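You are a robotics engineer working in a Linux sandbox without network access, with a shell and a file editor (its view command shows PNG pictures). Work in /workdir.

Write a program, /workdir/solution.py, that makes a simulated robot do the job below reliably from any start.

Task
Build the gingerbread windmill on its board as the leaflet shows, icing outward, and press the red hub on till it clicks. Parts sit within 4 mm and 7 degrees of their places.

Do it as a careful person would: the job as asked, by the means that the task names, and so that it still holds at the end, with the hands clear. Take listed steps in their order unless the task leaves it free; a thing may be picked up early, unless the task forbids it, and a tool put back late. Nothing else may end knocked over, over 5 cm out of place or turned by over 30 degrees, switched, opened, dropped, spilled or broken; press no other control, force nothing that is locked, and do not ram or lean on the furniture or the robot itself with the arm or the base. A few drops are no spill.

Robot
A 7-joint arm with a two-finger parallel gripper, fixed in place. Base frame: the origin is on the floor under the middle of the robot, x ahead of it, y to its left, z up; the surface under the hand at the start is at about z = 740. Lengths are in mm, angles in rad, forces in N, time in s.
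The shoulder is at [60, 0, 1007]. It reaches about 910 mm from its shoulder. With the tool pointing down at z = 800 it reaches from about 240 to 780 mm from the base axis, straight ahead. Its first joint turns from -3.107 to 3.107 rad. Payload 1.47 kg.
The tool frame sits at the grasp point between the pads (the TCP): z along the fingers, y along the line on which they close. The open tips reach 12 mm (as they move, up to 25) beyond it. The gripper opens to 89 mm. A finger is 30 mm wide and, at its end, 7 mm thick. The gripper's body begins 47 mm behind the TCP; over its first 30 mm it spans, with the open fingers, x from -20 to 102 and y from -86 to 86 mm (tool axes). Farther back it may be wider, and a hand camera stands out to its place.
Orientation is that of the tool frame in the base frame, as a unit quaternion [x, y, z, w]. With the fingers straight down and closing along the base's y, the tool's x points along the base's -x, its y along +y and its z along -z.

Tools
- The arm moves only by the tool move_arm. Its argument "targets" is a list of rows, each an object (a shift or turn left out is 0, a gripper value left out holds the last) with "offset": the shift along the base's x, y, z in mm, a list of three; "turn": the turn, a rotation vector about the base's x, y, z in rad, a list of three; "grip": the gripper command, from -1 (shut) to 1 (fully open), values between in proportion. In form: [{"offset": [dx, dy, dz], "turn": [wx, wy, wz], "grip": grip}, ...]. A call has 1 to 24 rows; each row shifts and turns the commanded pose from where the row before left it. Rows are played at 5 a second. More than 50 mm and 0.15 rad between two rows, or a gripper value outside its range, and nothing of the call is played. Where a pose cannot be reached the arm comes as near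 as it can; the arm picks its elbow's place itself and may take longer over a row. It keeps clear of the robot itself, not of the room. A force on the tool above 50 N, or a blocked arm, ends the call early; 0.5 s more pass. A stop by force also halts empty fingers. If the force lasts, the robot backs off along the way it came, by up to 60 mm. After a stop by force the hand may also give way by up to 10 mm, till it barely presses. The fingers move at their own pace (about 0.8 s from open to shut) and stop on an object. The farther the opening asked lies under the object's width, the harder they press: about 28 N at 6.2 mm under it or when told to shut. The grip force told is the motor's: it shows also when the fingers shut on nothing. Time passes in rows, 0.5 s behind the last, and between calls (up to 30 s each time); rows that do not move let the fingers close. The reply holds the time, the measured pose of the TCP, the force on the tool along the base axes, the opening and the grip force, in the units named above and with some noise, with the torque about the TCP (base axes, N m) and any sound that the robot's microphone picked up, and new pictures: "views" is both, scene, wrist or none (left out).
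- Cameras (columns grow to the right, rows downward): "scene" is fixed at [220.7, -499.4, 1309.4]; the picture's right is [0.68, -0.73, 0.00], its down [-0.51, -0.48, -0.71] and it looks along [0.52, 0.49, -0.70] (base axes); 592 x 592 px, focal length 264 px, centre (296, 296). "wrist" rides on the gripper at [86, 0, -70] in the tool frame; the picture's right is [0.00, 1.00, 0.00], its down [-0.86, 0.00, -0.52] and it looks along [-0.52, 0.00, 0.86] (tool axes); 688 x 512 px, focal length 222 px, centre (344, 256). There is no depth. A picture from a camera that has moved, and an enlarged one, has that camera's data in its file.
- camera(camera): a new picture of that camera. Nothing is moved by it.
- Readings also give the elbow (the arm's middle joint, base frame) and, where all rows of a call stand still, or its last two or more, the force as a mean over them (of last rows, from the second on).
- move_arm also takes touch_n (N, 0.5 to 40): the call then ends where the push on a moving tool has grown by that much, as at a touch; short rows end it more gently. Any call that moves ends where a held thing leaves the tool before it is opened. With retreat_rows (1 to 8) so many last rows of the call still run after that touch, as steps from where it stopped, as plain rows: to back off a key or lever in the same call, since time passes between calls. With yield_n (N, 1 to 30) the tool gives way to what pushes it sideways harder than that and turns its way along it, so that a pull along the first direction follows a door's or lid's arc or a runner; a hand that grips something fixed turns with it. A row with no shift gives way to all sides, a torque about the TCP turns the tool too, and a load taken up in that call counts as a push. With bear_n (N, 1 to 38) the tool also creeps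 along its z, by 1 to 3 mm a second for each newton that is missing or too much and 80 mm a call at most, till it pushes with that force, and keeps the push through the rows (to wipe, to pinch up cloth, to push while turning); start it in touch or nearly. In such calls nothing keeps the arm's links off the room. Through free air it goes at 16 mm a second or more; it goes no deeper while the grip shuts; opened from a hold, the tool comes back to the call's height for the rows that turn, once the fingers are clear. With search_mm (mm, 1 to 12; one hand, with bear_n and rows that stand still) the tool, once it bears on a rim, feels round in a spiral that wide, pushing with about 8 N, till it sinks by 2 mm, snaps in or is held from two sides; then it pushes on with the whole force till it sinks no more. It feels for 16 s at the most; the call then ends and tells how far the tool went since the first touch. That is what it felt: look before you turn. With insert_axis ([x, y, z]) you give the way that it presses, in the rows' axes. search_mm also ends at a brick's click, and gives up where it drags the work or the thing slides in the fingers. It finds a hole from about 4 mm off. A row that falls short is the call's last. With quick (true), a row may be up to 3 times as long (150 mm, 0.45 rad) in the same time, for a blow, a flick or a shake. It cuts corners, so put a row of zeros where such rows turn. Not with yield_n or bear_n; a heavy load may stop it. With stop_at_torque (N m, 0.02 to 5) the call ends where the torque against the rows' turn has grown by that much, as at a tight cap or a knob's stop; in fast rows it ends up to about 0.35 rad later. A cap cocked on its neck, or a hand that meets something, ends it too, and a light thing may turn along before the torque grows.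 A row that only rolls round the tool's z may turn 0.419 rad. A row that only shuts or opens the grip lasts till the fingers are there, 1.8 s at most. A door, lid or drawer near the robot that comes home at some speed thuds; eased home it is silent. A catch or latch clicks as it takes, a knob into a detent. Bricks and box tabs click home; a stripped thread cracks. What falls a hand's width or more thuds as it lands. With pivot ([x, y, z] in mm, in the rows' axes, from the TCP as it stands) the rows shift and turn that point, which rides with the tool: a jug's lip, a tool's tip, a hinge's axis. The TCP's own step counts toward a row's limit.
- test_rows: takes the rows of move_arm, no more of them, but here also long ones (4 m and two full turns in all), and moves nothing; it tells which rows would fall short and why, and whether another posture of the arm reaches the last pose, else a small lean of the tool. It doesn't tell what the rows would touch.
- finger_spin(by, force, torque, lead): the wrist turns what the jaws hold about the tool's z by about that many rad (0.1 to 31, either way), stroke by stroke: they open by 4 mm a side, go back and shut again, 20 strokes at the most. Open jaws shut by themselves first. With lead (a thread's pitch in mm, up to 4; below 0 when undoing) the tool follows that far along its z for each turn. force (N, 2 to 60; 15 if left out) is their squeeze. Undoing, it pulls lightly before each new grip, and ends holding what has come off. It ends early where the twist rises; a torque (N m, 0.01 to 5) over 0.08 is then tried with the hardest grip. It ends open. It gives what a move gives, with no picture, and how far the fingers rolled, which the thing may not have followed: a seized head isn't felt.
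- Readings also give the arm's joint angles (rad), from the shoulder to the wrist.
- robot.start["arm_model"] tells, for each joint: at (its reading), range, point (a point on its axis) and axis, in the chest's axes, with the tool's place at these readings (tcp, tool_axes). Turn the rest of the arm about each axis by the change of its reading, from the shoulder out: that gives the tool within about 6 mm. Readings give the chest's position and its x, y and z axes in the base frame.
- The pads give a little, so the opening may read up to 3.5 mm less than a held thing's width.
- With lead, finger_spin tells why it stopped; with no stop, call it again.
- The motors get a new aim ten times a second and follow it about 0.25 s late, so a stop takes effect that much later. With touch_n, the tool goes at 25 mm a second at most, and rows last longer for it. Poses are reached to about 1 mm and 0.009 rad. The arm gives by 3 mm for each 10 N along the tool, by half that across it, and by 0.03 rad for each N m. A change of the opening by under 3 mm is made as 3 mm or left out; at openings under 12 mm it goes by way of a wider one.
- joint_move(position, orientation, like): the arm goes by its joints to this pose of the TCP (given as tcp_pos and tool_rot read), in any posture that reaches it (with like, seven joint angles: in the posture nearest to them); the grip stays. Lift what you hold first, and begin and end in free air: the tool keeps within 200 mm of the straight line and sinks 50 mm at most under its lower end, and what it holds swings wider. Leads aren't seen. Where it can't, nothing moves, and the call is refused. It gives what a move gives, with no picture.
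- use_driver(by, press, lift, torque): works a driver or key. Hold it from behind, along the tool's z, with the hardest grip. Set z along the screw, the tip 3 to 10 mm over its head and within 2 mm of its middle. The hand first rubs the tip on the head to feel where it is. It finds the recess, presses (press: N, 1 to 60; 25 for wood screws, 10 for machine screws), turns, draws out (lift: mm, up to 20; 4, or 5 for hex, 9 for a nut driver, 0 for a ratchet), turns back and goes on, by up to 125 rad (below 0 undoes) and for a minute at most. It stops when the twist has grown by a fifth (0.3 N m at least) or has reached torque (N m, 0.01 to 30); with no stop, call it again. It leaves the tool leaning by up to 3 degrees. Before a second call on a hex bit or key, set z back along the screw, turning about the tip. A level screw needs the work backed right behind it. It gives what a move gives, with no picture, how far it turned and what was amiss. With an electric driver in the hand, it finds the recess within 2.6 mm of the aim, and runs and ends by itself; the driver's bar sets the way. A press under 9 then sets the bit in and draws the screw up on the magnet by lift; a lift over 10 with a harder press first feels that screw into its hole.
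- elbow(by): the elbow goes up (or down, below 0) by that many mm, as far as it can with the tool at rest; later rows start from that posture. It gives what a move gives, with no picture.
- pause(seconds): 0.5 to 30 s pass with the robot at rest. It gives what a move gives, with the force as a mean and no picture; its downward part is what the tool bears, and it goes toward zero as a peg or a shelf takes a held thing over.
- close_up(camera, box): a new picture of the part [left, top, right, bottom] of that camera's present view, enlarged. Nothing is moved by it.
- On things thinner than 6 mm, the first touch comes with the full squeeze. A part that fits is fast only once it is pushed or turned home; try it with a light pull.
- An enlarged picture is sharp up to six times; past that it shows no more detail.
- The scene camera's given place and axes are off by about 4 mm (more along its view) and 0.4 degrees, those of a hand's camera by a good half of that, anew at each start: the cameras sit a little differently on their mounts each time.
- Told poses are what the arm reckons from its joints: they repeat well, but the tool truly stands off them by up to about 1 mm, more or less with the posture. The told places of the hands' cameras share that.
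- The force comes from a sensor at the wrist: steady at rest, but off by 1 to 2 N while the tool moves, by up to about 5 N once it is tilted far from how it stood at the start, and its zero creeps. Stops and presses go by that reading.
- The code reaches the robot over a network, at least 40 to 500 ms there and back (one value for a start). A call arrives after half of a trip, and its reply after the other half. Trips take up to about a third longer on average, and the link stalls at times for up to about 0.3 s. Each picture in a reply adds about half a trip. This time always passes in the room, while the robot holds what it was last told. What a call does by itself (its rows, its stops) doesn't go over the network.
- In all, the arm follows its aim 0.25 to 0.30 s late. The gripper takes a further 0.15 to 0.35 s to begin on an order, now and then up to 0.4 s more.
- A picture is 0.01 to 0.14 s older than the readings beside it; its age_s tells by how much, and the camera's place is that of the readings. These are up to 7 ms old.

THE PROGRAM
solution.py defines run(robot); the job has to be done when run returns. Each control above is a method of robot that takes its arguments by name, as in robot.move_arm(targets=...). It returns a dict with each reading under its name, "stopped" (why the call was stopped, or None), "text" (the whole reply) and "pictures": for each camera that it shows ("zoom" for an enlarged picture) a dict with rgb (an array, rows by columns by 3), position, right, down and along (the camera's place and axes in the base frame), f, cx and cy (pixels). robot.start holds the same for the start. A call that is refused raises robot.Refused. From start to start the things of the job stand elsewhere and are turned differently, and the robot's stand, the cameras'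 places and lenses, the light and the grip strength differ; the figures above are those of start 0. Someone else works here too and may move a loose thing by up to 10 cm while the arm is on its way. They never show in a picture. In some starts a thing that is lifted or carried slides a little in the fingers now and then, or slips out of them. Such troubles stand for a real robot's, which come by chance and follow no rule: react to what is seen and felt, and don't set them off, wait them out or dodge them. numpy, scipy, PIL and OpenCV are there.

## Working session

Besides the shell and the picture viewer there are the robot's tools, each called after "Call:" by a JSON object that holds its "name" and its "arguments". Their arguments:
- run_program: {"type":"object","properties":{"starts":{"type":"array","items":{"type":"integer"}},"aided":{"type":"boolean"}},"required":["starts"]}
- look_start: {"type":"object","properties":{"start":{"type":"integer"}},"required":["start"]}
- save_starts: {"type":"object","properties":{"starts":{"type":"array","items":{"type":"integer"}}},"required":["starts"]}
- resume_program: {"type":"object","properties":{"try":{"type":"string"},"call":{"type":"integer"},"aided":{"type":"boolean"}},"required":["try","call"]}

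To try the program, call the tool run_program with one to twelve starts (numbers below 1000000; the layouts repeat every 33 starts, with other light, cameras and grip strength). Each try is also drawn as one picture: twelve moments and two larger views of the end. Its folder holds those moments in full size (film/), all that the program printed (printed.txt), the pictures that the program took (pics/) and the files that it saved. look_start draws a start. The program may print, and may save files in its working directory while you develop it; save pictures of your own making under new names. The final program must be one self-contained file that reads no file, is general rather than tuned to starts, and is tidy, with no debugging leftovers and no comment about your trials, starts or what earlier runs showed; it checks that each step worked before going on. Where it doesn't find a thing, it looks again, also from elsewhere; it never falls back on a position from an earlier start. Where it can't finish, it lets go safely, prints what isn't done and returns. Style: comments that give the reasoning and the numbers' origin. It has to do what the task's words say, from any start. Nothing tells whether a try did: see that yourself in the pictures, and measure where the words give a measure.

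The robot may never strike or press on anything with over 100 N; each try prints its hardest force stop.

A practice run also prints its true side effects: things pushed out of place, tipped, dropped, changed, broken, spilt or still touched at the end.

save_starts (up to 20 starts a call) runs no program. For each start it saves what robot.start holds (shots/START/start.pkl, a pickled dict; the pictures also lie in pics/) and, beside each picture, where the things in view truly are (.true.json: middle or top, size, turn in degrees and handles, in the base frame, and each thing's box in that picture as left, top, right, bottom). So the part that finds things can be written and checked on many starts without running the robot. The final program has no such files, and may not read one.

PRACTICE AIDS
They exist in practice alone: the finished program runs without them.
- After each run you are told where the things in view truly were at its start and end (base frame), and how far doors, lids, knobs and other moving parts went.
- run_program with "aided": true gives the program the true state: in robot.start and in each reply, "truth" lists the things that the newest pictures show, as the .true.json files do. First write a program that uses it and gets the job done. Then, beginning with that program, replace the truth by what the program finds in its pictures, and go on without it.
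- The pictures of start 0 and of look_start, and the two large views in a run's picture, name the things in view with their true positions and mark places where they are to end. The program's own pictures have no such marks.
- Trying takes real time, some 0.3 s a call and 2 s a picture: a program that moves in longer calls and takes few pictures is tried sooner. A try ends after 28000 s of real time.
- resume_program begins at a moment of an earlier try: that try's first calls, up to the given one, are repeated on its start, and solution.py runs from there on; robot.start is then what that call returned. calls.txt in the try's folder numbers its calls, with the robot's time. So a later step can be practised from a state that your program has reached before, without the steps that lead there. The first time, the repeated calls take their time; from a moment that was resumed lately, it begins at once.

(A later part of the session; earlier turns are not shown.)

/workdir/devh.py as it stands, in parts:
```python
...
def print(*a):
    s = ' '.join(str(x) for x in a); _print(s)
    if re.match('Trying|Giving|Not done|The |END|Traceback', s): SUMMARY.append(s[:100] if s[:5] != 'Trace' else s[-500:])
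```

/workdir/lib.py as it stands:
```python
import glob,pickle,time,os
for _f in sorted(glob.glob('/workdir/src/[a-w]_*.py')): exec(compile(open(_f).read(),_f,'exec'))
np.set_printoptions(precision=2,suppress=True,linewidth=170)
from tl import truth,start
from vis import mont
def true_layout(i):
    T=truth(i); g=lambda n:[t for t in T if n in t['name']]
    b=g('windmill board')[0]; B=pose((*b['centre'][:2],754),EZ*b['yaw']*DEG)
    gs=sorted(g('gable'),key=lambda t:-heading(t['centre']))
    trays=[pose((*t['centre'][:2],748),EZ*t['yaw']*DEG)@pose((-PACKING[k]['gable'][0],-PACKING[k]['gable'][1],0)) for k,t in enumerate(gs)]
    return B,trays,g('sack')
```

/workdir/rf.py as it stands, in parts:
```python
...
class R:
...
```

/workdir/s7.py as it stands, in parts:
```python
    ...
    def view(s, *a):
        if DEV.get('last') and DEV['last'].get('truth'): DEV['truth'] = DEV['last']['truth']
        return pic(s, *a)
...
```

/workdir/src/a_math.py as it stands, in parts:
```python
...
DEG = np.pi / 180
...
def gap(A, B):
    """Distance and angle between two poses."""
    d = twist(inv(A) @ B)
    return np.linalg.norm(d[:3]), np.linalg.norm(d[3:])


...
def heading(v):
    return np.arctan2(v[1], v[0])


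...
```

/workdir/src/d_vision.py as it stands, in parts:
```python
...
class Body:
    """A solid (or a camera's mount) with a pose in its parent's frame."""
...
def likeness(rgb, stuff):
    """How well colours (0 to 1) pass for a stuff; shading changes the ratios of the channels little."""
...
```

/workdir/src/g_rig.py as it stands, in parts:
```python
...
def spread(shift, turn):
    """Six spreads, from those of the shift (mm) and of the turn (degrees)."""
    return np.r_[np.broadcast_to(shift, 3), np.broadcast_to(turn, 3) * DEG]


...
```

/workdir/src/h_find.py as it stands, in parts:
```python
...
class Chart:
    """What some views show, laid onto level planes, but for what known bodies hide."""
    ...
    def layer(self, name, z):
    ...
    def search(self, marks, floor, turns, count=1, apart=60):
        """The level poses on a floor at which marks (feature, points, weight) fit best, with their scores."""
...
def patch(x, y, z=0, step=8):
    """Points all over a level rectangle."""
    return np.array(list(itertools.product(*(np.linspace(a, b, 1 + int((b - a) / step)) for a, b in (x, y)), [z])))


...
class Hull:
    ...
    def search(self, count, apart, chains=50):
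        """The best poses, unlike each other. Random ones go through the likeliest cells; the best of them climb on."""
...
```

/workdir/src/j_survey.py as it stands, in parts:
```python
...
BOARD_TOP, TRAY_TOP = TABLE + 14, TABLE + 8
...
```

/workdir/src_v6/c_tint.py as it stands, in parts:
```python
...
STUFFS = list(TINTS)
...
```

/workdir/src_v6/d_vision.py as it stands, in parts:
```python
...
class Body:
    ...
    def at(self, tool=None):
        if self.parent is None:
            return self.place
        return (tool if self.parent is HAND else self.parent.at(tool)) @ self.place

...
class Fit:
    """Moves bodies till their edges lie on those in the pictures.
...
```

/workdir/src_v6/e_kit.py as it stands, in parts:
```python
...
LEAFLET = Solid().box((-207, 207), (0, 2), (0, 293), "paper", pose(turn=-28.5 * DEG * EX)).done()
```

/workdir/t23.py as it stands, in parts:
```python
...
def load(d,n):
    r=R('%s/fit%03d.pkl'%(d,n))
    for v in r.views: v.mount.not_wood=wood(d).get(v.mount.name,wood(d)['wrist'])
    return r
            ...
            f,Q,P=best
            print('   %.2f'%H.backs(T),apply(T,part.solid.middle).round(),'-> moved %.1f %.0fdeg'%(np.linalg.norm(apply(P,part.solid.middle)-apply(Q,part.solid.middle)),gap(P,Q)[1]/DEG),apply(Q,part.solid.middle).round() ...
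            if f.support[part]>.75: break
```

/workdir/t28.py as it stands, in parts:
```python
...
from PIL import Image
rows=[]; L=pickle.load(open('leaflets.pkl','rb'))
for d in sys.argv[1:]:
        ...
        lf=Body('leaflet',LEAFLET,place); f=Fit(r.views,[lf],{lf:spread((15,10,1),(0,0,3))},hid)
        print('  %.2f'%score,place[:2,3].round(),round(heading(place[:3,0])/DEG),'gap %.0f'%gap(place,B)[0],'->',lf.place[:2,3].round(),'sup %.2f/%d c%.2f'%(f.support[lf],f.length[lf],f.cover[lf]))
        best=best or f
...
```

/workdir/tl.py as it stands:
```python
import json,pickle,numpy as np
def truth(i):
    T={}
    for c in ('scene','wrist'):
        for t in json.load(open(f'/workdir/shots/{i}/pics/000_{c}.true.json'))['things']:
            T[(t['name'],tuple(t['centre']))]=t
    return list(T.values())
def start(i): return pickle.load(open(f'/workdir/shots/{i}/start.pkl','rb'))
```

```bash
cd /workdir && cat src/d_vision.py && grep -n "LEAFLET" -B2 -A14 src/e_kit.py | head -60 && cat t23.py | head -40 && cat t29.py
```

```text
# -------------------------------------------------------------------- vision

# The wrist camera's given place on the tool: x is the picture's right, z its line of sight.
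MOUNT = frame((86, 0, -70), EY, (-0.5164, 0, 0.8563))
HAND = "hand"       # parent of all that rides with the tool
SHADES = (40, 40, 16)       # cells in a table of colours


class Body:
    """A solid (or a camera's mount) with a pose in its parent's frame."""

    def __init__(self, name, solid, place, parent=None):
        self.name, self.solid, self.place, self.parent = name, solid, place, parent

    def at(self, tool=None):
        if self.parent is None:
            return self.place
        return (tool if self.parent is HAND else self.parent.at(tool)) @ self.place

    def rides_on(self, other):
        return self is other or (isinstance(self.parent, Body) and self.parent.rides_on(other))


class Camera(Body):
    """A camera's place and lens, the colour that white has in its pictures, and the shades that wood has not."""

    def __init__(self, name, picture):
        told = frame(picture["position"], picture["right"], picture["along"])
        super().__init__(name, None, *((MOUNT, HAND) if name == "wrist" else (told, None)))
        self.f, self.size, self.white = picture["f"], np.array(picture["rgb"].shape[1::-1]), np.ones(3)
        self.not_wood = np.ones(np.prod(SHADES), np.float32)


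class View:
    """A picture, with the tool's pose and what there was of the robot to hide things when it was taken."""

    def __init__(self, picture, mount, tool, robot):
        self.rgb = picture["rgb"].astype(np.float32) / np.float32(mount.white)
        self.f, self.centre = picture["f"], np.array([picture["cx"], picture["cy"]])
        self.size = np.array(self.rgb.shape[1::-1])
        self.mount, self.tool, self.robot = mount, tool, robot

    def camera(self):
        return self.mount.at(self.tool)

    def project(self, points):
        """Pixel coordinates (whole numbers are pixel middles) and depths of base-frame points."""
        p = apply(inv(self.camera()), points)
        depth = np.maximum(p[..., 2], 1.0)
        return p[..., :2] / depth[..., None] * self.f + self.centre - 0.5, p[..., 2]

    def inside(self, pixels, depth, margin=3):
        return (depth > 15) & np.all((pixels > margin) & (pixels < self.size - 1 - margin), -1)

    def sample(self, image, pixels):
        pixels = pixels.astype(np.float32)
        return cv2.remap(image, pixels[..., 0], pixels[..., 1], cv2.INTER_LINEAR, borderMode=cv2.BORDER_REPLICATE)

    def render(self, bodies):
        """For each pixel: 1 / depth, the index of the body seen there (else -1) and its stuff."""
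        near = np.zeros(self.size[::-1], np.float32)
        owner = np.full(self.size[::-1], -1, np.int16)
        stuffs = np.zeros(self.size[::-1], np.uint8)
        into_camera = inv(self.camera())
        for index, body in enumerate(bodies):
            T, solid = into_camera @ body.at(self.tool), body.solid
            corners = apply(T, solid.corners)
            if corners[:, 2].min() > 5:
                box = corners[:, :2] / corners[:, 2:] * self.f + self.centre
                if np.any(box.max(0) < 0) or np.any(box.min(0) > self.size):
                    continue
            normals = solid.normals @ T[:3, :3].T
            offsets = np.sum(normals * apply(T, solid.anchors), 1)
            for k in np.flatnonzero(offsets < -1e-3):
                loops = [apply(T, loop) for loop in solid.faces[k][0]]
                if loops[0][:, 2].min() < 5:
                    continue
                loops = [p[:, :2] / p[:, 2:] * self.f + self.centre - 0.5 for p in loops]
                every = np.vstack(loops)
                low = np.maximum(every.min(0), 0).astype(int)
                high = np.minimum(every.max(0) + 2, self.size).astype(int)
                if np.any(high <= low):
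                    continue
                mask = np.zeros((high - low)[::-1], np.uint8)
                cv2.fillPoly(mask, [np.round((p - low) * 8).astype(np.int32) for p in loops], 1, shift=3)
                u, v = ((np.arange(low[i], high[i]) + 0.5 - self.centre[i]) / self.f for i in (0, 1))
                n = normals[k] / offsets[k]
                face = np.minimum(n[0] * u + n[1] * v[:, None] + n[2], self.nearest(solid.faces[k][0][0], T))
                window = np.s_[low[1]:high[1], low[0]:high[0]]
                front = (mask > 0) & (face > near[window])
                near[window][front] = face[front]
                owner[window][front] = index
                stuffs[window][front] = STUFFS.index(solid.faces[k][2])
        return near, owner, stuffs

    @staticmethod
    def nearest(loop, T):
        return 1 / (loop @ T[2, :3] + T[2, 3]).min()


def likeness(rgb, stuff):
    """How well colours (0 to 1) pass for a stuff; shading changes the ratios of the channels little."""
    logs = np.log(np.maximum(rgb, 0) + 6)
    tint = np.stack([logs[..., 0] - logs[..., 1], logs[..., 1] - logs[..., 2], logs.max(-1)], -1)
    low, high = TINT_LOW[stuff], TINT_HIGH[stuff]
    off = np.maximum(np.maximum(low - tint, tint - high), 0) / (0.08, 0.10, 0.25)
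    return np.exp(-0.5 * np.sum(off ** 2, -1))


class Probes:
    """Points on the edges of a body that a view should show, and how to look for them."""

    def __init__(self, view, body, near, count=900):
        self.view, self.body = view, body
        solid, T = body.solid, body.at(view.tool)
        eye = apply(inv(T), view.camera()[:3, 3])
        sight = unit(eye - (solid.a + solid.b) / 2)
        facing = np.sum(solid.n * sight, 1), np.sum(solid.m * sight, 1)
        contour = (facing[0] > 0) != (facing[1] > 0)
        crease = solid.sharp & (np.minimum(*facing) > 0.1)
        # Decor lies on a biscuit's faces, and cannot be made out when these are seen at under 12 degrees.
        edges = np.flatnonzero((contour | crease) & ~(solid.decor & (sight[:, 1] * np.sign(solid.a[:, 1]) < 0.2)))
        length = np.linalg.norm(solid.b - solid.a, axis=1)
        number = np.ceil(length[edges] / max(1.2, length[edges].sum() / count)).astype(int)
        edge = np.repeat(edges, number)
        share = np.concatenate([(np.arange(n) + 0.5) / n for n in number])
        span = length[edge] / np.repeat(number, number)
        local = solid.a[edge] + (solid.b - solid.a)[edge] * share[:, None]
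        along = unit(solid.b - solid.a)[edge]
        # The way across the edge, square to the line of sight and pointing off the body.
        across = np.cross(along, unit(local - eye))
        slant = np.linalg.norm(across, axis=1)
        across *= np.where(np.sum(across * (solid.n + solid.m)[edge], 1) < 0, -1, 1)[:, None]
        pixels, depth = view.project(apply(T, local))
        normal = across @ (view.camera()[:3, :3].T @ T[:3, :3]).T
        normal = normal[:, :2] / (np.linalg.norm(normal[:, :2], axis=1, keepdims=True) + 1e-9)
        # A point is hidden where the picture is nearer on either side of its edge.
        sides = [view.sample(near, (pixels + normal * side)[None])[0] for side in (-2.5, 2.5)]
        hidden = 1 / (np.minimum(*sides) + 1e-9) < depth - 1.0 - 3 * depth / view.f
        crowded = 1 / (sides[1] + 1e-9) < depth - 4.0 - 12 * depth / view.f
        keep = view.inside(pixels, depth) & ~hidden & ~crowded & (slant > 0.12)
        self.edge, self.share, self.local = edge[keep], share[keep], local[keep]
        self.pixels, self.depth, self.normal = pixels[keep], depth[keep], normal[keep]
        self.contour, self.stuff = contour[self.edge], solid.stuff[self.edge]
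        self.span = (span * slant)[keep]
        self.points = apply(T, self.local)

    def gradient(self):
        """Pixels that each point moves across its edge for a millimetre along the base's axes."""
        ray = (self.pixels + 0.5 - self.view.centre) / self.view.f
        g = np.c_[self.normal, -np.sum(self.normal * ray, 1)] * (self.view.f / self.depth)[:, None]
        return g @ self.view.camera()[:3, :3].T

    def jacobian(self, free):
        """The same for small shifts and turns of each free body, in that body's own frame."""
        g, blocks = self.gradient(), []
        for body in free:
            sign = int(self.body.rides_on(body)) - int(self.view.mount.rides_on(body))
            T = body.at(self.view.tool)
            blocks += [sign * g @ T[:3, :3], sign * np.cross(self.points - T[:3, 3], g) @ T[:3, :3]]
        return np.hstack(blocks)

    def scan(self, reach, steps=20):
        """Rate how much the picture looks like each point's edge, up to `reach` pixels to either side."""
        self.step = max(0.7, reach / steps)
        image = cv2.GaussianBlur(self.view.rgb, (0, 0), max(0.8, 0.7 * self.step))
        self.offsets = np.arange(-steps, steps + 1) * self.step
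        line = np.arange(-steps - 3, steps + 4)[:, None] * self.step * self.normal[:, None] + self.pixels[:, None]
        tangent = self.normal[:, None, ::-1] * (1, -1) * max(1.5, self.step)
        colour = sum(self.view.sample(image, line + tangent * k) for k in (-1, 0, 1)) / 3
        bright = (colour[:, :-6] + colour[:, 6:]).mean(-1) / 2
        self.slope = np.linalg.norm(colour[:, 4:-2] - colour[:, 2:-4], axis=-1)
        contrast = self.slope / (bright + 25)
        stuff = self.stuff[:, None]
        inner, outer = likeness(colour[:, :-6], stuff), likeness(colour[:, 6:], stuff)
        # A crease has the same stuff on both sides. Piping is too thin to show its full colour,
        # but is lighter than its ground if white, and darker if red.
        fitting = np.where(self.contour[:, None], inner * (1 - 0.45 * outer), 0.7 * inner * outer)
        lighter = (colour[:, 2:-4] - colour[:, 4:-2])[..., 2] > 0
        for name, light in (("white piping", True), ("red piping", False)):
            fitting = np.where(stuff == STUFFS.index(name), (lighter == light) * (0.3 + 0.7 * inner), fitting)
        padded = np.pad(self.slope, ((0, 0), (1, 1)), mode="edge")
        before, after = padded[:, :-2], padded[:, 2:]
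        peak = (self.slope > before) & (self.slope > after)
        self.rating = peak * fitting * contrast ** 2 / (contrast ** 2 + 0.09 ** 2)
        self.places = self.offsets + self.step * peak * (after - before) / (2 * (2 * self.slope - before - after) + 1e-6)

    def match(self, expected, width):
        """The best edge near where each point is expected: its offset, and the trust in it (0 to 1)."""
        rating = self.rating * np.exp(-0.5 * ((self.places - expected[:, None]) / width[:, None]) ** 2)
        best = rating.argmax(1)[:, None]
        return np.take_along_axis(self.places, best, 1)[:, 0], np.take_along_axis(rating, best, 1)[:, 0]

    def score(self, expected, width):
        """How well each row of expected offsets meets the edges; `width` is in pixels."""
        spread = np.exp(-0.5 * (np.arange(-6, 7) * self.step / max(width, 0.8 * self.step)) ** 2)
        padded = np.pad(self.rating, ((0, 0), (7, 7)))
        smooth = np.max([w * padded[:, k:k + len(self.offsets) + 2] for k, w in enumerate(spread)], 0)
        smooth[:, [0, -1]] = 0
        index = np.clip(np.round((expected - self.offsets[0]) / self.step) + 1, 0, len(self.offsets) + 1)
        return smooth[np.arange(len(smooth)), index.astype(int)] @ self.span


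class Fit:
    """Moves bodies till their edges lie on those in the pictures.

    `free` gives, for each body that may move, the spread (six numbers, in its own frame) of what
    is known about its pose. `seen` are the bodies whose edges count, `hiding(view)` all that may
    stand in the way. Afterwards `support[body]` is the share of a body's contour that was found,
    `length[body]` how much of it was in sight, `cover[body]` the share of its area that has
    the right colour, and `spread[body]` the doubt that is left.
    """

    def __init__(self, views, seen, free, hiding, search=True, passes=3):
        self.views, self.seen, self.free, self.hiding = views, seen, list(free), hiding
        self.sigma = np.maximum(np.concatenate([free[body] for body in self.free]), 1e-5)
        self.prior = [body.place for body in self.free]
        self.cov = np.diag(self.sigma ** 2)
        self.support = {body: 0.0 for body in seen}
        self.length, self.cover = dict(self.support), dict(self.support)
        for number in range(passes):
            if not self.look(wide=number == 0):
                break
            self.settle(self.search() if search and number == 0 else np.zeros(len(self.sigma)))
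        doubt = np.sqrt(np.diag(self.cov)).reshape(-1, 6)
        self.spread = dict(zip(self.free, doubt))

    def merit(self, body):
        """The length of contour that was found, less that which was not."""
        return (2 * self.support[body] - 1) * self.length[body]

    def shows(self, body):
        """Whether the body is there. Piping, blurred, takes the right colour from up to 70 % of an iced face."""
        return self.support[body] > 0.45 and self.cover[body] > (0.25 if body.solid.decor.any() else 0.5)

    def look(self, wide):
        self.probes, right, area = [], 0, 0
        for view in self.views:
            near, owner, stuffs = view.render(self.seen + [b for b in self.hiding(view) if b not in self.seen])
            shown = (owner >= 0) & (owner < len(self.seen))
            right = right + np.bincount(owner[shown], likeness(view.rgb[shown], stuffs[shown]), len(self.seen))
            area = area + np.bincount(owner[shown], minlength=len(self.seen))
            for body in self.seen:
                probes = Probes(view, body, near)
                if len(probes.edge) >= 6:
                    probes.J = probes.jacobian(self.free)
                    doubt = np.sqrt(((probes.J * self.sigma) ** 2).sum(1))
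                    probes.scan(3 * np.percentile(doubt, 75) if wide else 1.5 * view.f / np.median(probes.depth))
                    self.probes.append(probes)
        self.cover = dict(zip(self.seen, right / (area + 30)))
        return bool(self.probes)

    def search(self, draws=900):
        """Body after body: the best of many poses drawn from its prior, then again and again round the best."""
        random, step = np.random.default_rng(0), np.zeros(len(self.sigma))
        for first in range(0, len(step), 6):
            own = np.s_[first:first + 6]
            sigma, moving = self.sigma[own], [p for p in self.probes if p.J[:, own].any()]
            # Edges that wait for no later body are the surest guide, if there are enough of them.
            probes = [p for p in moving if not p.J[:, first + 6:].any()]
            probes = probes if sum(p.span.sum() for p in probes) > 150 else moving
            if not probes or sigma.max() < 0.5:
                continue
            tries = random.normal(size=(draws, 6)) * sigma * np.linspace(0, 1.5, draws)[:, None]
            for narrow in (0.35, 0.2, 0.12, 0.06, 0.03):
                score = sum(p.score(p.J @ step + tries @ p.J[:, own].T, narrow * p.offsets[-1] / 3) for p in probes)
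                # A step of one spread has to gain 2 mm of edge, and a 250th of all that is found.
                score -= (2 + 0.004 * score.max()) * np.sum((tries / sigma) ** 2, 1)
                best = tries[np.argsort(-score)[:30]]
                steps = random.normal(size=tries.shape) * sigma * narrow * random.uniform(0.2, 1.5, (draws, 1))
                tries = np.vstack([best, (np.repeat(best, draws // 30, 0) + steps)[30:]])
            step[own] = tries[0]
        return step

    def settle(self, step):
        """Weighted least squares, with ever less patience for edges that lie off."""
        moved = np.concatenate([twist(inv(T) @ body.place) for T, body in zip(self.prior, self.free)])
        for patience in (2.5, 2.0, 1.6, 1.3, 1.0, 1.0):
            normal, right = np.diag(self.sigma ** -2.0), -moved / self.sigma ** 2
            for p in self.probes:
                # An edge is good to some 0.2 mm or half a pixel, and its errors persist over some 8 mm.
                error = np.hypot(0.2 * p.view.f / p.depth, 0.5 * p.step / 0.7)
                p.found, p.trust = p.match(p.J @ step, 1.3 * patience * error)
                weight = p.trust * p.span / 8 / error ** 2
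                # Glare and rounded edges swell or shrink a whole contour by as much, so that tells nothing.
                swell = weight * p.contour
                pull = p.J.T * weight - np.outer(p.J.T @ swell, swell) / (swell.sum() + np.median(error) ** -2)
                normal += pull @ p.J
                right += pull @ p.found
            step = np.linalg.solve(normal, right)
        self.cov = np.linalg.inv(normal)
        for body, d in zip(self.free, step.reshape(-1, 6)):
            body.place = body.place @ pose(d[:3], d[3:])
        for body in self.seen:
            own = [p for p in self.probes if p.body is body]
            self.length[body] = sum(p.span @ p.contour for p in own)
            found = sum((p.span * p.contour) @ np.minimum(p.trust / 0.3, 1) for p in own)
            self.support[body] = found / (self.length[body] + 1e-6)

191-TRAYS = [make_tray(packing) for packing in PACKING]
192-# The leaflet has its origin under the middle of its lower edge, and leans back toward +y.
193:LEAFLET = Solid().box((-207, 207), (0, 2), (0, 293), "paper", pose(turn=-28.5 * DEG * EX)).done()
# offline make_out on saved 4-view fits
from rf import *
import sys,glob,re
def cases(d):
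    L=open(d+'/printed.txt').read().split('\n'); out=[]
    for i,l in enumerate(L):
        if m:=re.match(r' LOCATE (\w+) near \[(.*?)\]',l):
            n=next((int(re.match(r'  fit(\d+)',x)[1]) for x in L[i+1:i+3] if x.startswith('  fit')),None)
            tr=next((x for x in L[i+1:i+60] if x.startswith('   TRUE') or x.startswith('==')),'')
            if n and os.path.exists('%s/fit%03d.pkl'%(d,n)): out.append((n,np.array(m[2].split(),float),tr if 'TRUE' in tr else ''))
    return out
@functools.lru_cache(None)
def wood(d):
    V=collections.defaultdict(dict); out={}
    for f in sorted(glob.glob(d+'/fit*.pkl'))[:12]:
        r=R(f)
        if len(r.things)>=15:
            things=r.things
            for v in r.views: V[v.mount.name][v.rgb.sum()]=v
    for k in V:
        vs=list(V[k].values()); learn_wood(vs,things); out[k]=vs[0].mount.not_wood
    return out
def load(d,n):
    r=R('%s/fit%03d.pkl'%(d,n))
    for v in r.views: v.mount.not_wood=wood(d).get(v.mount.name,wood(d)['wrist'])
    return r
if __name__=='__main__':
  for a in sys.argv[1:]:
    d,*only=a.split(':'); d='runs/'+d
    for n,spot,tr in cases(d):
        if only and str(n) not in only: continue
        r=load(d,n); part=r.seen[0]
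        if len(r.views)<3: continue
        known=lambda v:[t for t in r.things+v.robot if t is not part]; t0=time.time()
        H=Hull(r.views,known,part.name,spot,int(os.environ.get('RE',240)),200,4); C=H.search(3,25 if part.name in AXES else 9)
        print(d[5:],n,part.name,'%.0fs'%(time.time()-t0),tr.split(' est')[0][3:])
        for T in C:
            best=None
            for P in look_alikes(part.name,T):
                part.place=P; f=Fit(r.views,[part],{part:spread(4,6)},lambda v:r.things+v.robot)
from t23 import *
from PIL import Image
rows=[]
for d in sys.argv[1:]:
    d='runs/'+d; r=None
    for f in sorted(glob.glob(d+'/fit*.pkl'))[:30]:
        x=R(f)
        if x.seen[0].name=='tray' and len(x.views)>=3: r=x
    ims=[]
    for v in r.views[1:3]:
        L=np.log(cv2.GaussianBlur(v.rgb,(0,0),1)+6)
        ims+=[np.clip(v.rgb,0,255),np.dstack([feature(v,'print'),feature(v,'paper'),np.clip((L[...,0]-L[...,2])*4+.3,0,1)])*255]
    rows.append(np.hstack([cv2.resize(i.astype(np.uint8),(460,342),interpolation=cv2.INTER_AREA) for i in ims]))
Image.fromarray(np.vstack(rows)).save('m2.png')
```

```bash
cd /workdir && time python3 t28.py 036_start35 036_start41 036_start58 035_start9 036_start55
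```

```text
runs/036_start35 10 known (array([649., 491.]), -45)
  0.60 [654. 453.] -20 gap 144 -> [684. 470.] sup 0.18/3610 c0.93
  0.50 [550. 621.] -80 gap 213 -> [573. 624.] sup 0.23/3300 c0.94
  0.50 [518. 389.] -80 gap 23 -> [512. 391.] sup 0.18/5745 c0.79
runs/036_start41 10 known (array([550., 577.]), -44)
  0.68 [535. 517.] -30 gap 241 -> [541. 541.] sup 0.18/4025 c0.91
  0.60 [-169. -395.] -5 gap 916 -> [-175. -408.] sup 0.38/1123 c0.84
  0.56 [-393.  277.] -95 gap 754 -> [-377.  276.] sup 0.22/1943 c0.85
runs/036_start58 10 known (array([620., 556.]), -43)
  0.62 [649. 488.] -35 gap 94 -> [648. 464.] sup 0.27/3669 c0.93
  0.59 [521. 608.] -85 gap 151 -> [546. 630.] sup 0.17/3469 c0.94
  0.48 [-175.  200.] -90 gap 779 -> [-143.  187.] sup 0.26/2548 c0.70
runs/035_start9 10 known (array([574., 559.]), -44)
  0.59 [542. 515.] -30 gap 200 -> [513. 509.] sup 0.30/4227 c0.94
  0.47 [-378.  315.] -95 gap 750 -> [-385.  297.] sup 0.18/1961 c0.85
  0.45 [430. 627.] -85 gap 213 -> [462. 643.] sup 0.17/3578 c0.95
runs/036_start55 7 known False
  0.72 [ 743. -165.] -90 gap 211 -> [ 755. -159.] sup 0.68/3029 c0.94
  0.50 [ 751. -317.] -50 gap 256 -> [ 753. -308.] sup 0.19/2529 c0.94
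  0.49 [743. -13.] -115 gap 270 -> [765. -13.] sup 0.20/3018 c0.95
real	0m40.430s
user	0m43.129s
sys	0m0.268s
```

View /workdir/m2.png

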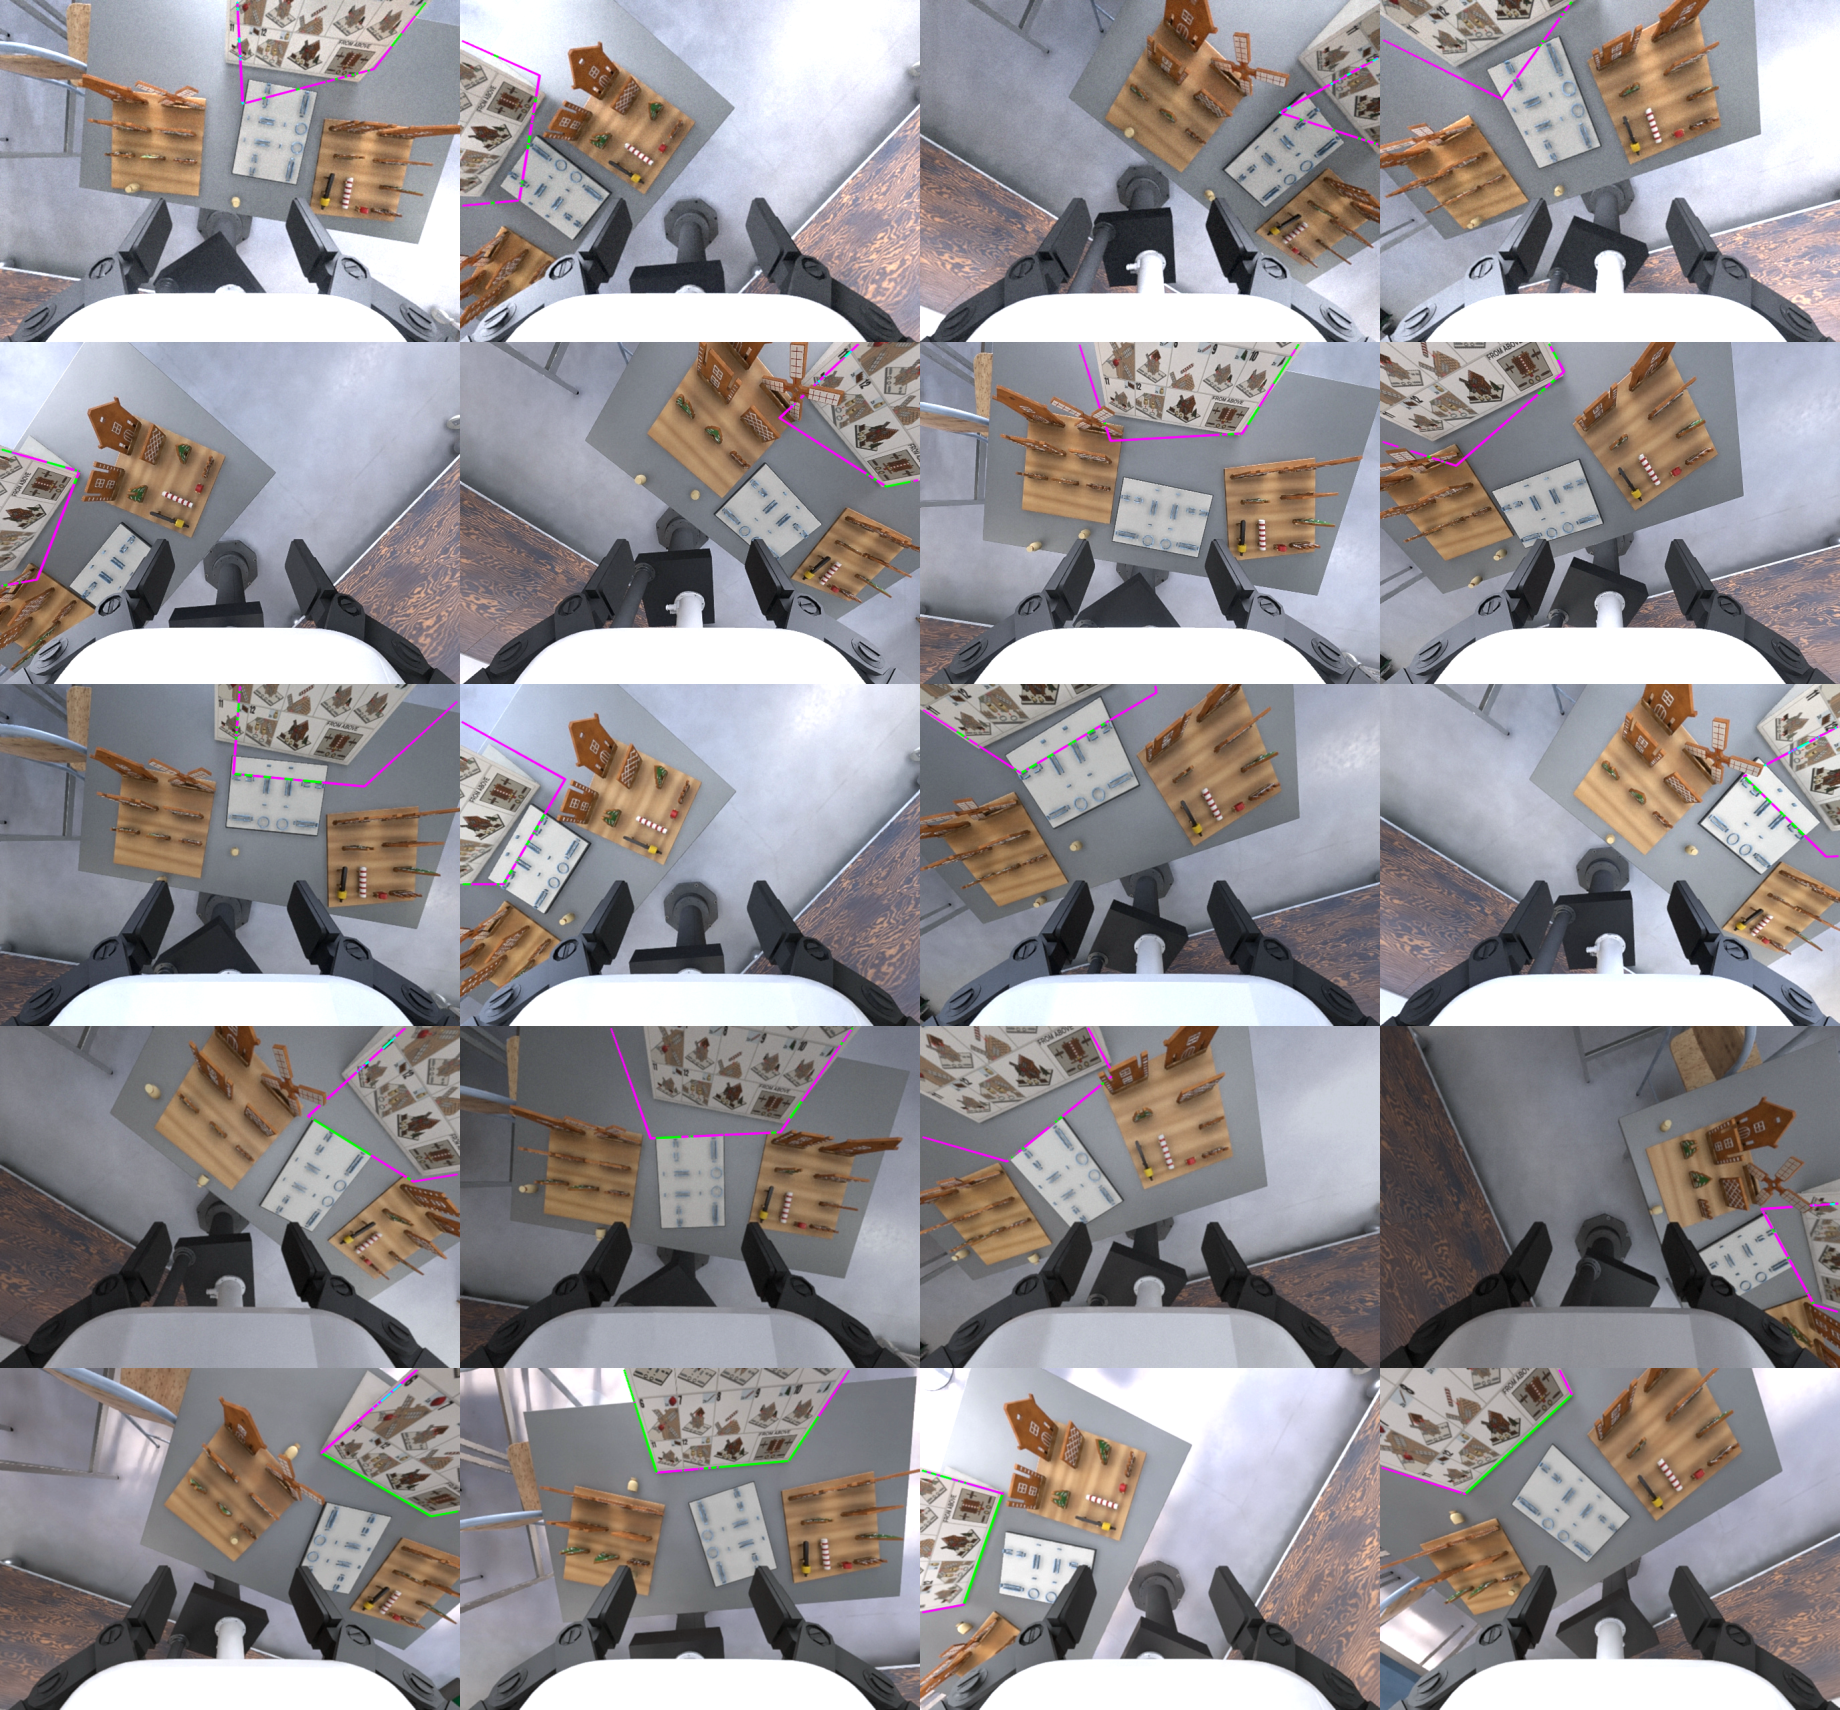

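```bash
cd /workdir && cat > t30.py <<'E'
from t23 import *
import lib
L=pickle.load(open('leaflets.pkl','rb'))
old=feature
def feat(view,name):
    if name=='print':
        logs = np.log(cv2.GaussianBlur(view.rgb, (0, 0), 0.7) + 6); light=logs.mean(-1); p=np.ones((11,11),np.uint8)
        dark = np.clip((cv2.morphologyEx(light, cv2.MORPH_BLACKHAT, p) - 0.05) / 0.3, 0, 1)
        paper = likeness(cv2.dilate(view.rgb, p), STUFFS.index("paper"))
        x=paper*np.minimum(8*cv2.blur(dark,(21,21)),1)
        return 2*cv2.erode(x,np.ones((15,15),np.uint8))-1
    return old(view,name)
Chart.layer.__globals__['feature']=feat
def marks():
    sheet = patch((-190, 190), (8, 110), step=12)
    sheet[:, 2] = sheet[:, 1] * 257 / 140
    beside = np.vstack([patch((s * 225, s * 225), (0, 110)) for s in (1, -1)])
    beside[:, 2] = beside[:, 1] * 257 / 140
    return [("print", sheet, 1), ("print", patch((-195, 195), (-30, -10), step=10), -0.4), ("print", beside, -0.3)]
for d in sys.argv[1:]:
    i=int(d.split('start')[1])%33; d='runs/'+d; r=None
    for f in sorted(glob.glob(d+'/fit*.pkl'))[:30]:
        x=R(f)
        if x.seen[0].name=='tray' and len(x.views)>=3 and x.views[0].mount.name=='wrist': r=r or x
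    if r is None: continue
    things=[t for t in r.things if t.name!='leaflet']; hid=lambda v:things+v.robot; B=r.by['board'].at()
    chart=Chart(r.views,hid,B[:3,3],750,8); print(d,len(r.views),'known',i in L and (L[i][:2,3].round(),round(heading(L[i][:3,0])/DEG)))
    for score,place in chart.search(marks(),TRAY_TOP,72,2,150):
        lf=Body('leaflet',LEAFLET,place); f=Fit(r.views,[lf],{lf:spread((15,15,1),(0,0,5))},hid)
        print('  %.2f'%score,place[:2,3].round(),round(heading(place[:3,0])/DEG),'gap %.0f'%gap(place,B)[0],'->',lf.place[:2,3].round(),round(heading(lf.place[:3,0])/DEG),'sup %.2f/%d c%.2f'%(f.support[lf],f.length[lf],f.cover[lf]))
E
ls runs | tail -40 | tr '\n' ' '; time python3 t30.py 036_start35 036_start41 036_start58 035_start9 036_start55 041_start0 041_start3 035_start20 034_start11
```

```text
022_start0 023_start1 023_start4 023_start5 023_start7 024_start4 025_start4 026_start4 027_start4 028_start5 028_start7 029_start5 030_start4 031_start4 032_start4 033_start4 034_start10 034_start11 034_start13 034_start6 035_start13 035_start20 035_start6 035_start9 036_start35 036_start41 036_start55 036_start58 037_start41 038_start0 038_start4 038_start7 039_start0 039_start4 039_start7 040_start0 040_start4 040_start7 041_start0 041_start3 runs/036_start35 3 known (array([649., 491.]), -45)
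  0.43 [407. 918.] 90 gap 518 -> [400. 903.] 83 sup 0.05/445 c0.93
  0.42 [-233.  558.] 90 gap 764 -> [-224.  546.] 93 sup 0.09/1117 c0.81
runs/036_start41 3 known (array([550., 577.]), -44)
  0.64 [576. 533.] -40 gap 281 -> [579. 556.] -44 sup 0.72/1381 c0.91
  0.48 [-256.  357.] 155 gap 614 -> [-277.  324.] 151 sup 0.29/739 c0.87
runs/036_start58 3 known (array([620., 556.]), -43)
  0.49 [501. 522.] -100 gap 85 -> [504. 541.] -91 sup 0.22/1681 c0.93
  0.44 [397. 914.] 85 gap 480 -> [376. 926.] 80 sup 0.14/226 c0.88
runs/035_start9 3 known (array([574., 559.]), -44)
  0.58 [526. 564.] -45 gap 213 -> [557. 560.] -45 sup 0.70/1432 c0.94
  0.43 [390. 908.] 85 gap 483 -> [433. 885.] 86 sup 0.45/632 c0.97
runs/036_start55 3 known False
  0.64 [ 737. -160.] -90 gap 204 -> [ 758. -164.] -90 sup 0.77/1255 c0.93
  0.44 [  25. -384.] 5 gap 547 -> [  21. -403.] 3 sup 0.58/396 c0.87
runs/041_start0 3 known (array([682., -44.]), -91)
  0.99 [663. -26.] -90 gap 221 -> [682. -38.] -91 sup 0.81/1656 c0.94
  0.57 [  31. -482.] 75 gap 674 -> [   8. -472.] 72 sup 0.21/457 c0.89
runs/041_start3 3 known (array([448., 645.]), -42)
  0.71 [446. 623.] -45 gap 192 -> [452. 647.] -43 sup 0.90/1350 c0.92
  0.45 [342. 735.] -50 gap 282 -> [366. 727.] -43 sup 0.73/1183 c0.92
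runs/035_start20 3 known (array([ 720., -156.]), -88)
  0.60 [ 702. -149.] -90 gap 187 -> [ 725. -145.] -89 sup 0.81/1462 c0.95
  0.43 [822. 371.] -60 gap 529 -> [823. 361.] -62 sup 0.07/667 c0.96
runs/034_start11 3 known False
  0.80 [668. -35.] -90 gap 178 -> [687. -33.] -91 sup 0.64/1572 c0.95
  0.48 [  36. -395.] -90 gap 573 -> [  -5. -403.] -90 sup 0.49/625 c0.91
real	0m28.896s
user	0m30.201s
sys	0m0.599s
```

```bash
cd /workdir && python3 -c "
from PIL import Image
import numpy as np,pickle
ims=[]
for i in range(33):
    s=pickle.load(open('shots/%d/start.pkl'%i,'rb')); ims.append(np.array(Image.fromarray(s['pictures']['scene']['rgb']).resize((296,296))))
ims+= [ims[0]*0]*2
Image.fromarray(np.vstack([np.hstack(ims[k:k+7]) for k in range(0,35,7)])).save('m2.png')
" && cat src/g_rig.py
```

```text
# ---------------------------------------------------------- moving and seeing

TABLE = 740         # height of the table's top, as given


class Trouble(Exception):
    """A step has not worked out; the message says how."""


class Dropped(Trouble):
    """The part has left the fingers."""


class Slid(Trouble):
    """The part does not sit in the fingers as it was taken."""


class NoWay(Trouble):
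    """A move cannot be made; nothing has been touched."""


class Moved(Trouble):
    """The board is not where it was."""


class OutOfReach(Trouble):
    """The hand cannot get at a seat where the board stands."""


def spread(shift, turn):
    """Six spreads, from those of the shift (mm) and of the turn (degrees)."""
    return np.r_[np.broadcast_to(shift, 3), np.broadcast_to(turn, 3) * DEG]


class Rig:
    """The robot, with what it knows of the things round it."""

    def __init__(self, robot):
        self.robot, self.arm = robot, Arm(robot.start)
        self.wrist, self.scene = (Camera(name, robot.start["pictures"][name]) for name in ("wrist", "scene"))
        self.things = []        # all that stands on the table or is held
        self.held, self.held_opening, self.sounds = None, None, []
        self.failed = []        # poses of the tool that have come to nothing
        self.hold = Body("hold", None, np.eye(4), HAND)     # sits between the pads and carries the held part
        self.read(robot.start)

    def read(self, reply):
        self.tool = pose(reply["tcp_pos"], Rotation.from_quat(reply["tool_rot"]).as_rotvec())
        self.q, self.opening, self.grip = np.array(reply["joint angles"]), reply["opening"], reply["finger_force"]
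        self.stopped = reply["stopped"]
        self.settled = False
        self.sounds += [reply["heard"]] if reply.get("heard") else []
        if self.held and (self.opening < self.held_opening - 3 or "left the tool" in (self.stopped or "")):
            raise Dropped(f"the {self.let_go().name} slipped out of the fingers")

    def let_go(self):
        part, self.held = self.held, None
        part.place, part.parent = part.at(self.tool), None
        return part

    def inward(self, place):
        """The level way from a pose toward the robot."""
        return unit((self.arm.shoulder - place[:3, 3]) * (1, 1, 0))

    def failures(self, tool):
        """How often something went wrong with the tool in much this pose."""
        return sum(shift < 25 and turn < 20 * DEG for shift, turn in (gap(tool, T) for T in self.failed))

    # Keeping clear

    def cloud(self, but=(), near=None, within=400):
        """Surface points of the things that stand about."""
        clouds = [np.zeros((0, 3))]
        for thing in self.things:
            if thing not in but and thing is not self.held:
                clouds.append(apply(thing.at(), thing.solid.cloud))
        points = np.vstack(clouds)
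        return points if near is None else points[np.linalg.norm(points - near, axis=1) < within]

    def hand_room(self, tool, opening, cloud, load=None, enough=25):
        """The room (counted up to `enough`) round the hand and its load, to a cloud and to the table."""
        places, halves = hand_boxes(round(opening))
        if load is not None:
            solid, place = load
            places = np.r_[places, [place @ pose(solid.middle)]]
            halves = np.r_[halves, [(solid.high - solid.low) / 2]]
        extent = np.einsum("kij,kj->ki", np.abs(places[:, :3, :3]), halves) + enough
        points = apply(inv(tool), cloud)
        points = points[np.all((points > (places[:, :3, 3] - extent).min(0))
                               & (points < (places[:, :3, 3] + extent).max(0)), 1)]
        placed = tool @ places
        lowest = np.min(placed[:, 2, 3] - np.sum(np.abs(placed[:, 2, :3]) * halves, 1))
        # Only the fingers are known to a millimetre; all else has to keep 4 mm more.
        return min(enough, lowest - TABLE, box_distance(places[:4], halves[:4], points),
                   box_distance(places[4:], halves[4:], points) - 4)

    def arm_room(self, q, cloud):
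        """The same for the links from the elbow to the hand, which are some 60 mm in radius."""
        chain = self.arm.chain(q)[:, 1:]
        line = np.linspace(chain[:, :-1], chain[:, 1:], 8).reshape(-1, 3)
        cloud = cloud[cloud[:, 2] > line[:, 2].min() - 100]
        nearest = cKDTree(cloud).query(line)[0].min() if len(cloud) else np.inf
        return min(nearest, line[:, 2].min() - TABLE) - 60

    def load(self):
        return self.held and (self.held.solid, self.held.at(np.eye(4)))

    def free(self, tools, margin):
        cloud = self.cloud()
        return all(self.hand_room(T, self.opening, cloud, self.load(), margin + 1) >= margin for T in tools)

    # Moving

    def glide(self, *legs, **options):
        """Go along straight legs (goal, mm a row). Tells whether nothing stopped the tool."""
        rows, at = [], self.tool
        for goal, pace in legs:
            shift, turn = goal[:3, 3] - at[:3, 3], turn_of(goal @ inv(at))
            count = int(np.ceil(max(np.linalg.norm(shift) / pace, np.linalg.norm(turn) / min(0.12, pace / 150), 1e-3)))
            rows += [dict(offset=(shift / count).tolist(), turn=(turn / count).tolist())] * count
            at = goal
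        for first in range(0, len(rows), 24):
            self.read(self.robot.move_arm(targets=rows[first:first + 24], **options))
            if self.stopped:
                return False
        return True

    def jaws(self, opening):
        """The opening follows the command in proportion, from 0 to 89 mm."""
        self.read(self.robot.move_arm(targets=[dict(grip=float(np.clip(opening / 44.5 - 1, -1, 1)))]))

    def squeeze(self):
        """The grip force, as a mean of three readings; a single one is some 0.3 N off."""
        forces = [self.grip]
        for _ in range(2):
            self.read(self.robot.pause(seconds=0.5))
            forces.append(self.grip)
        return np.mean(forces)

    def perches(self, tool, q, cloud):
        """A chain of poses (with postures) that leads up and away from the things, by free straight steps."""
        def room(T):
            return self.hand_room(T, self.opening, cloud, self.load(), 40)

        chain = [(tool, q)]
        while len(chain) < 8:
            tool, q = chain[-1]
            inward, margin = self.inward(tool), min(room(tool) - 1, 8)
            ways = unit([EZ, EZ + inward, EZ - inward, EZ + np.cross(EZ, inward), EZ - np.cross(EZ, inward),
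                         inward + EZ / 4, EZ + 0.4 * inward, EZ - 0.4 * inward, -tool[:3, 2]])
            goals = np.array([shifted(tool, way * 45) for way in ways])
            postures, reached = self.arm.follow(goals, np.tile(q, (len(goals), 1)))
            reached &= np.abs(postures - q).max(1) < 0.7
            worth = np.array([room(T) for T in goals]) + 25 * ways[:, 2] - 10 * self.arm.strain(postures)
            for k in np.argsort(-worth):
                if reached[k] and all(room(between(tool, goals[k], share)) >= margin for share in (0.2, 0.45, 0.7, 1)):
                    chain.append((goals[k], postures[k]))
                    break
            else:
                break
        return chain

    def swing_is_free(self, a, b, cloud):
        """Joints that turn evenly from a to b must keep 25 mm all round; the model is good to 6 mm."""
        q = np.linspace(a, b, 2 + int(np.abs(b - a).max() / 0.05))
        tools = self.arm.forward(q)[0]
        return all(self.hand_room(T, self.opening, cloud, self.load(), 30) > 25
                   for T in tools[np.argsort(tools[:, 2, 3])]) and self.arm_room(q, cloud) > 25

    def travel(self, goal, q, look=None):
        """Go to a pose and posture: out of the near things in lines, over by the joints, in again in lines.

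        `look` is called on the way in, two steps before the goal.
        """
        cloud = self.cloud()[::3]
        starts, ends = self.perches(self.tool, self.q, cloud), self.perches(goal, q, cloud)
        first = min(2, len(ends) - 1) if look else 0
        pairs = sorted(itertools.product(range(len(starts)), range(first, len(ends))), key=sum)
        for detour, (i, j) in itertools.product((False, True), pairs):
            a, b = starts[i][1], ends[j][1]
            stops = [a, self.arm.drawn_in(a), self.arm.drawn_in(b), b] if detour else [a, b]
            if all(self.swing_is_free(*leg, cloud) for leg in zip(stops, stops[1:])):
                break
        else:
            raise NoWay("there is no free way for the arm")
        self.follow(starts[1:i + 1])
        for stop in stops[1:-1]:
            self.swing(self.arm.forward(stop[None])[0][0], stop)
        self.swing(*ends[j])
        self.follow(ends[first:j][::-1])
        if look:
            look()
        self.follow(ends[:first][::-1])

    def follow(self, perches):
        if not self.glide(*[(tool, 25) for tool, _ in perches]):
            raise Trouble(f"the arm was stopped on its way ({self.stopped})")

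    def swing(self, goal, q, depth=0):
        """A move by the joints. One that is refused or strays far from the straight line is made in halves,
        and in the end by straight rows."""
        tools = self.arm.forward(np.linspace(self.q, q, 9))[0][:, :3, 3]
        stray = np.linalg.norm(tools - np.linspace(tools[0], tools[-1], 9), axis=1).max()
        try:
            if stray > 160 or tools[:, 2].min() < min(tools[0, 2], tools[-1, 2]) - 35:
                raise self.robot.Refused("too wide a swing")
            self.read(self.robot.joint_move(position=goal[:3, 3].tolist(), like=q.tolist(),
                                            orientation=Rotation.from_matrix(goal[:3, :3]).as_quat().tolist()))
        except self.robot.Refused as refusal:
            if depth < 3:
                half = (self.q + q) / 2
                self.swing(self.arm.forward(half[None])[0][0], half, depth + 1)
                self.swing(goal, q, depth + 1)
            elif stray > 10 or not self.glide((goal, 25)) or gap(self.tool, goal)[0] > 5:
                raise NoWay(f"the arm cannot make a move ({refusal})") from None
        if self.stopped:
            raise Trouble(f"the arm was stopped on its way ({self.stopped})")

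    def visit(self, tools, margin=30):
        """Go to the best of some free poses; earlier ones are preferred. Tells whether there was one."""
        tools = np.reshape(tools, (-1, 4, 4))
        q, strain = self.arm.postures(tools)
        cost = strain + 0.03 * np.arange(len(q)) + 0.05 * np.abs(q - self.q).max(1)
        free = (k for k in np.argsort(cost)[:np.isfinite(cost).sum()]
                if self.free([tools[k]], margin) and self.arm_room(q[[k]], self.cloud()) > 30)
        for k in itertools.islice(free, 3):
            with contextlib.suppress(NoWay):
                self.travel(tools[k], q[k])
                return True
        return False

    # Seeing

    def aimed(self, point, turn, slope, distance, bank=0):
        """The tool's pose that has the camera look at a point.

        The line of sight runs `turn` degrees off the way from the shoulder and `slope` degrees off straight
        down (at -31 the fingers hang plumb); then it is banked sideways.
        """
        ahead = level(heading(point - self.arm.shoulder) + turn * DEG)
        sight = ahead * np.sin(slope * DEG) - EZ * np.cos(slope * DEG)
        return pose(point, ahead * bank * DEG) @ frame(-sight * distance, np.cross(ahead, EZ), sight) @ inv(MOUNT)

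    def picture(self, points=None, camera=None):
        """A picture, enlarged (six times at most) to as much as holds the given points."""
        if not self.settled:        # the arm creeps on for a moment after a move
            self.read(self.robot.pause(seconds=0.5))
        self.settled, camera = True, camera or self.wrist
        size = camera.size
        if points is not None:
            p = apply(inv(camera.at(self.tool)), points)
            pixels = np.clip(p[:, :2] / np.maximum(p[:, 2:], 10) * camera.f + size / 2, 0, size)
            half = size * np.clip(np.max((np.ptp(pixels, axis=0) + 20) / size), 1 / 6, 1) / 2
            middle = np.clip((pixels.min(0) + pixels.max(0)) / 2, half, size - half)
        if points is None or half[0] > 0.45 * size[0]:
            picture = self.robot.camera(camera=camera.name)["pictures"][camera.name]
        else:
            box = np.r_[middle - half, middle + half].tolist()
            picture = self.robot.close_up(camera=camera.name, box=box)["pictures"]["zoom"]
        return self.view(picture, camera, self.tool, self.q)

    def view(self, picture, camera, tool, q):
        robot = [Body("hand", hand_solid(round(self.opening), camera is self.scene), np.eye(4), HAND)]
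        if camera is self.scene:
            robot.append(Body("arm", self.arm.solid(q), np.eye(4)))
        return View(picture, camera, tool, robot)

    def shown(self, tool, q):
        """The area of the held part, in pixels, that the scene camera would see with the arm in this posture."""
        view = self.view(self.robot.start["pictures"]["scene"], self.scene, tool, q)
        return np.sum(view.render([self.held] + [t for t in self.hiding(view) if t is not self.held])[1] == 0)

    def hiding(self, view):
        return self.things + view.robot

    def fit(self, views, seen, free, **options):
        return Fit(views, seen, free, self.hiding, **options)
```

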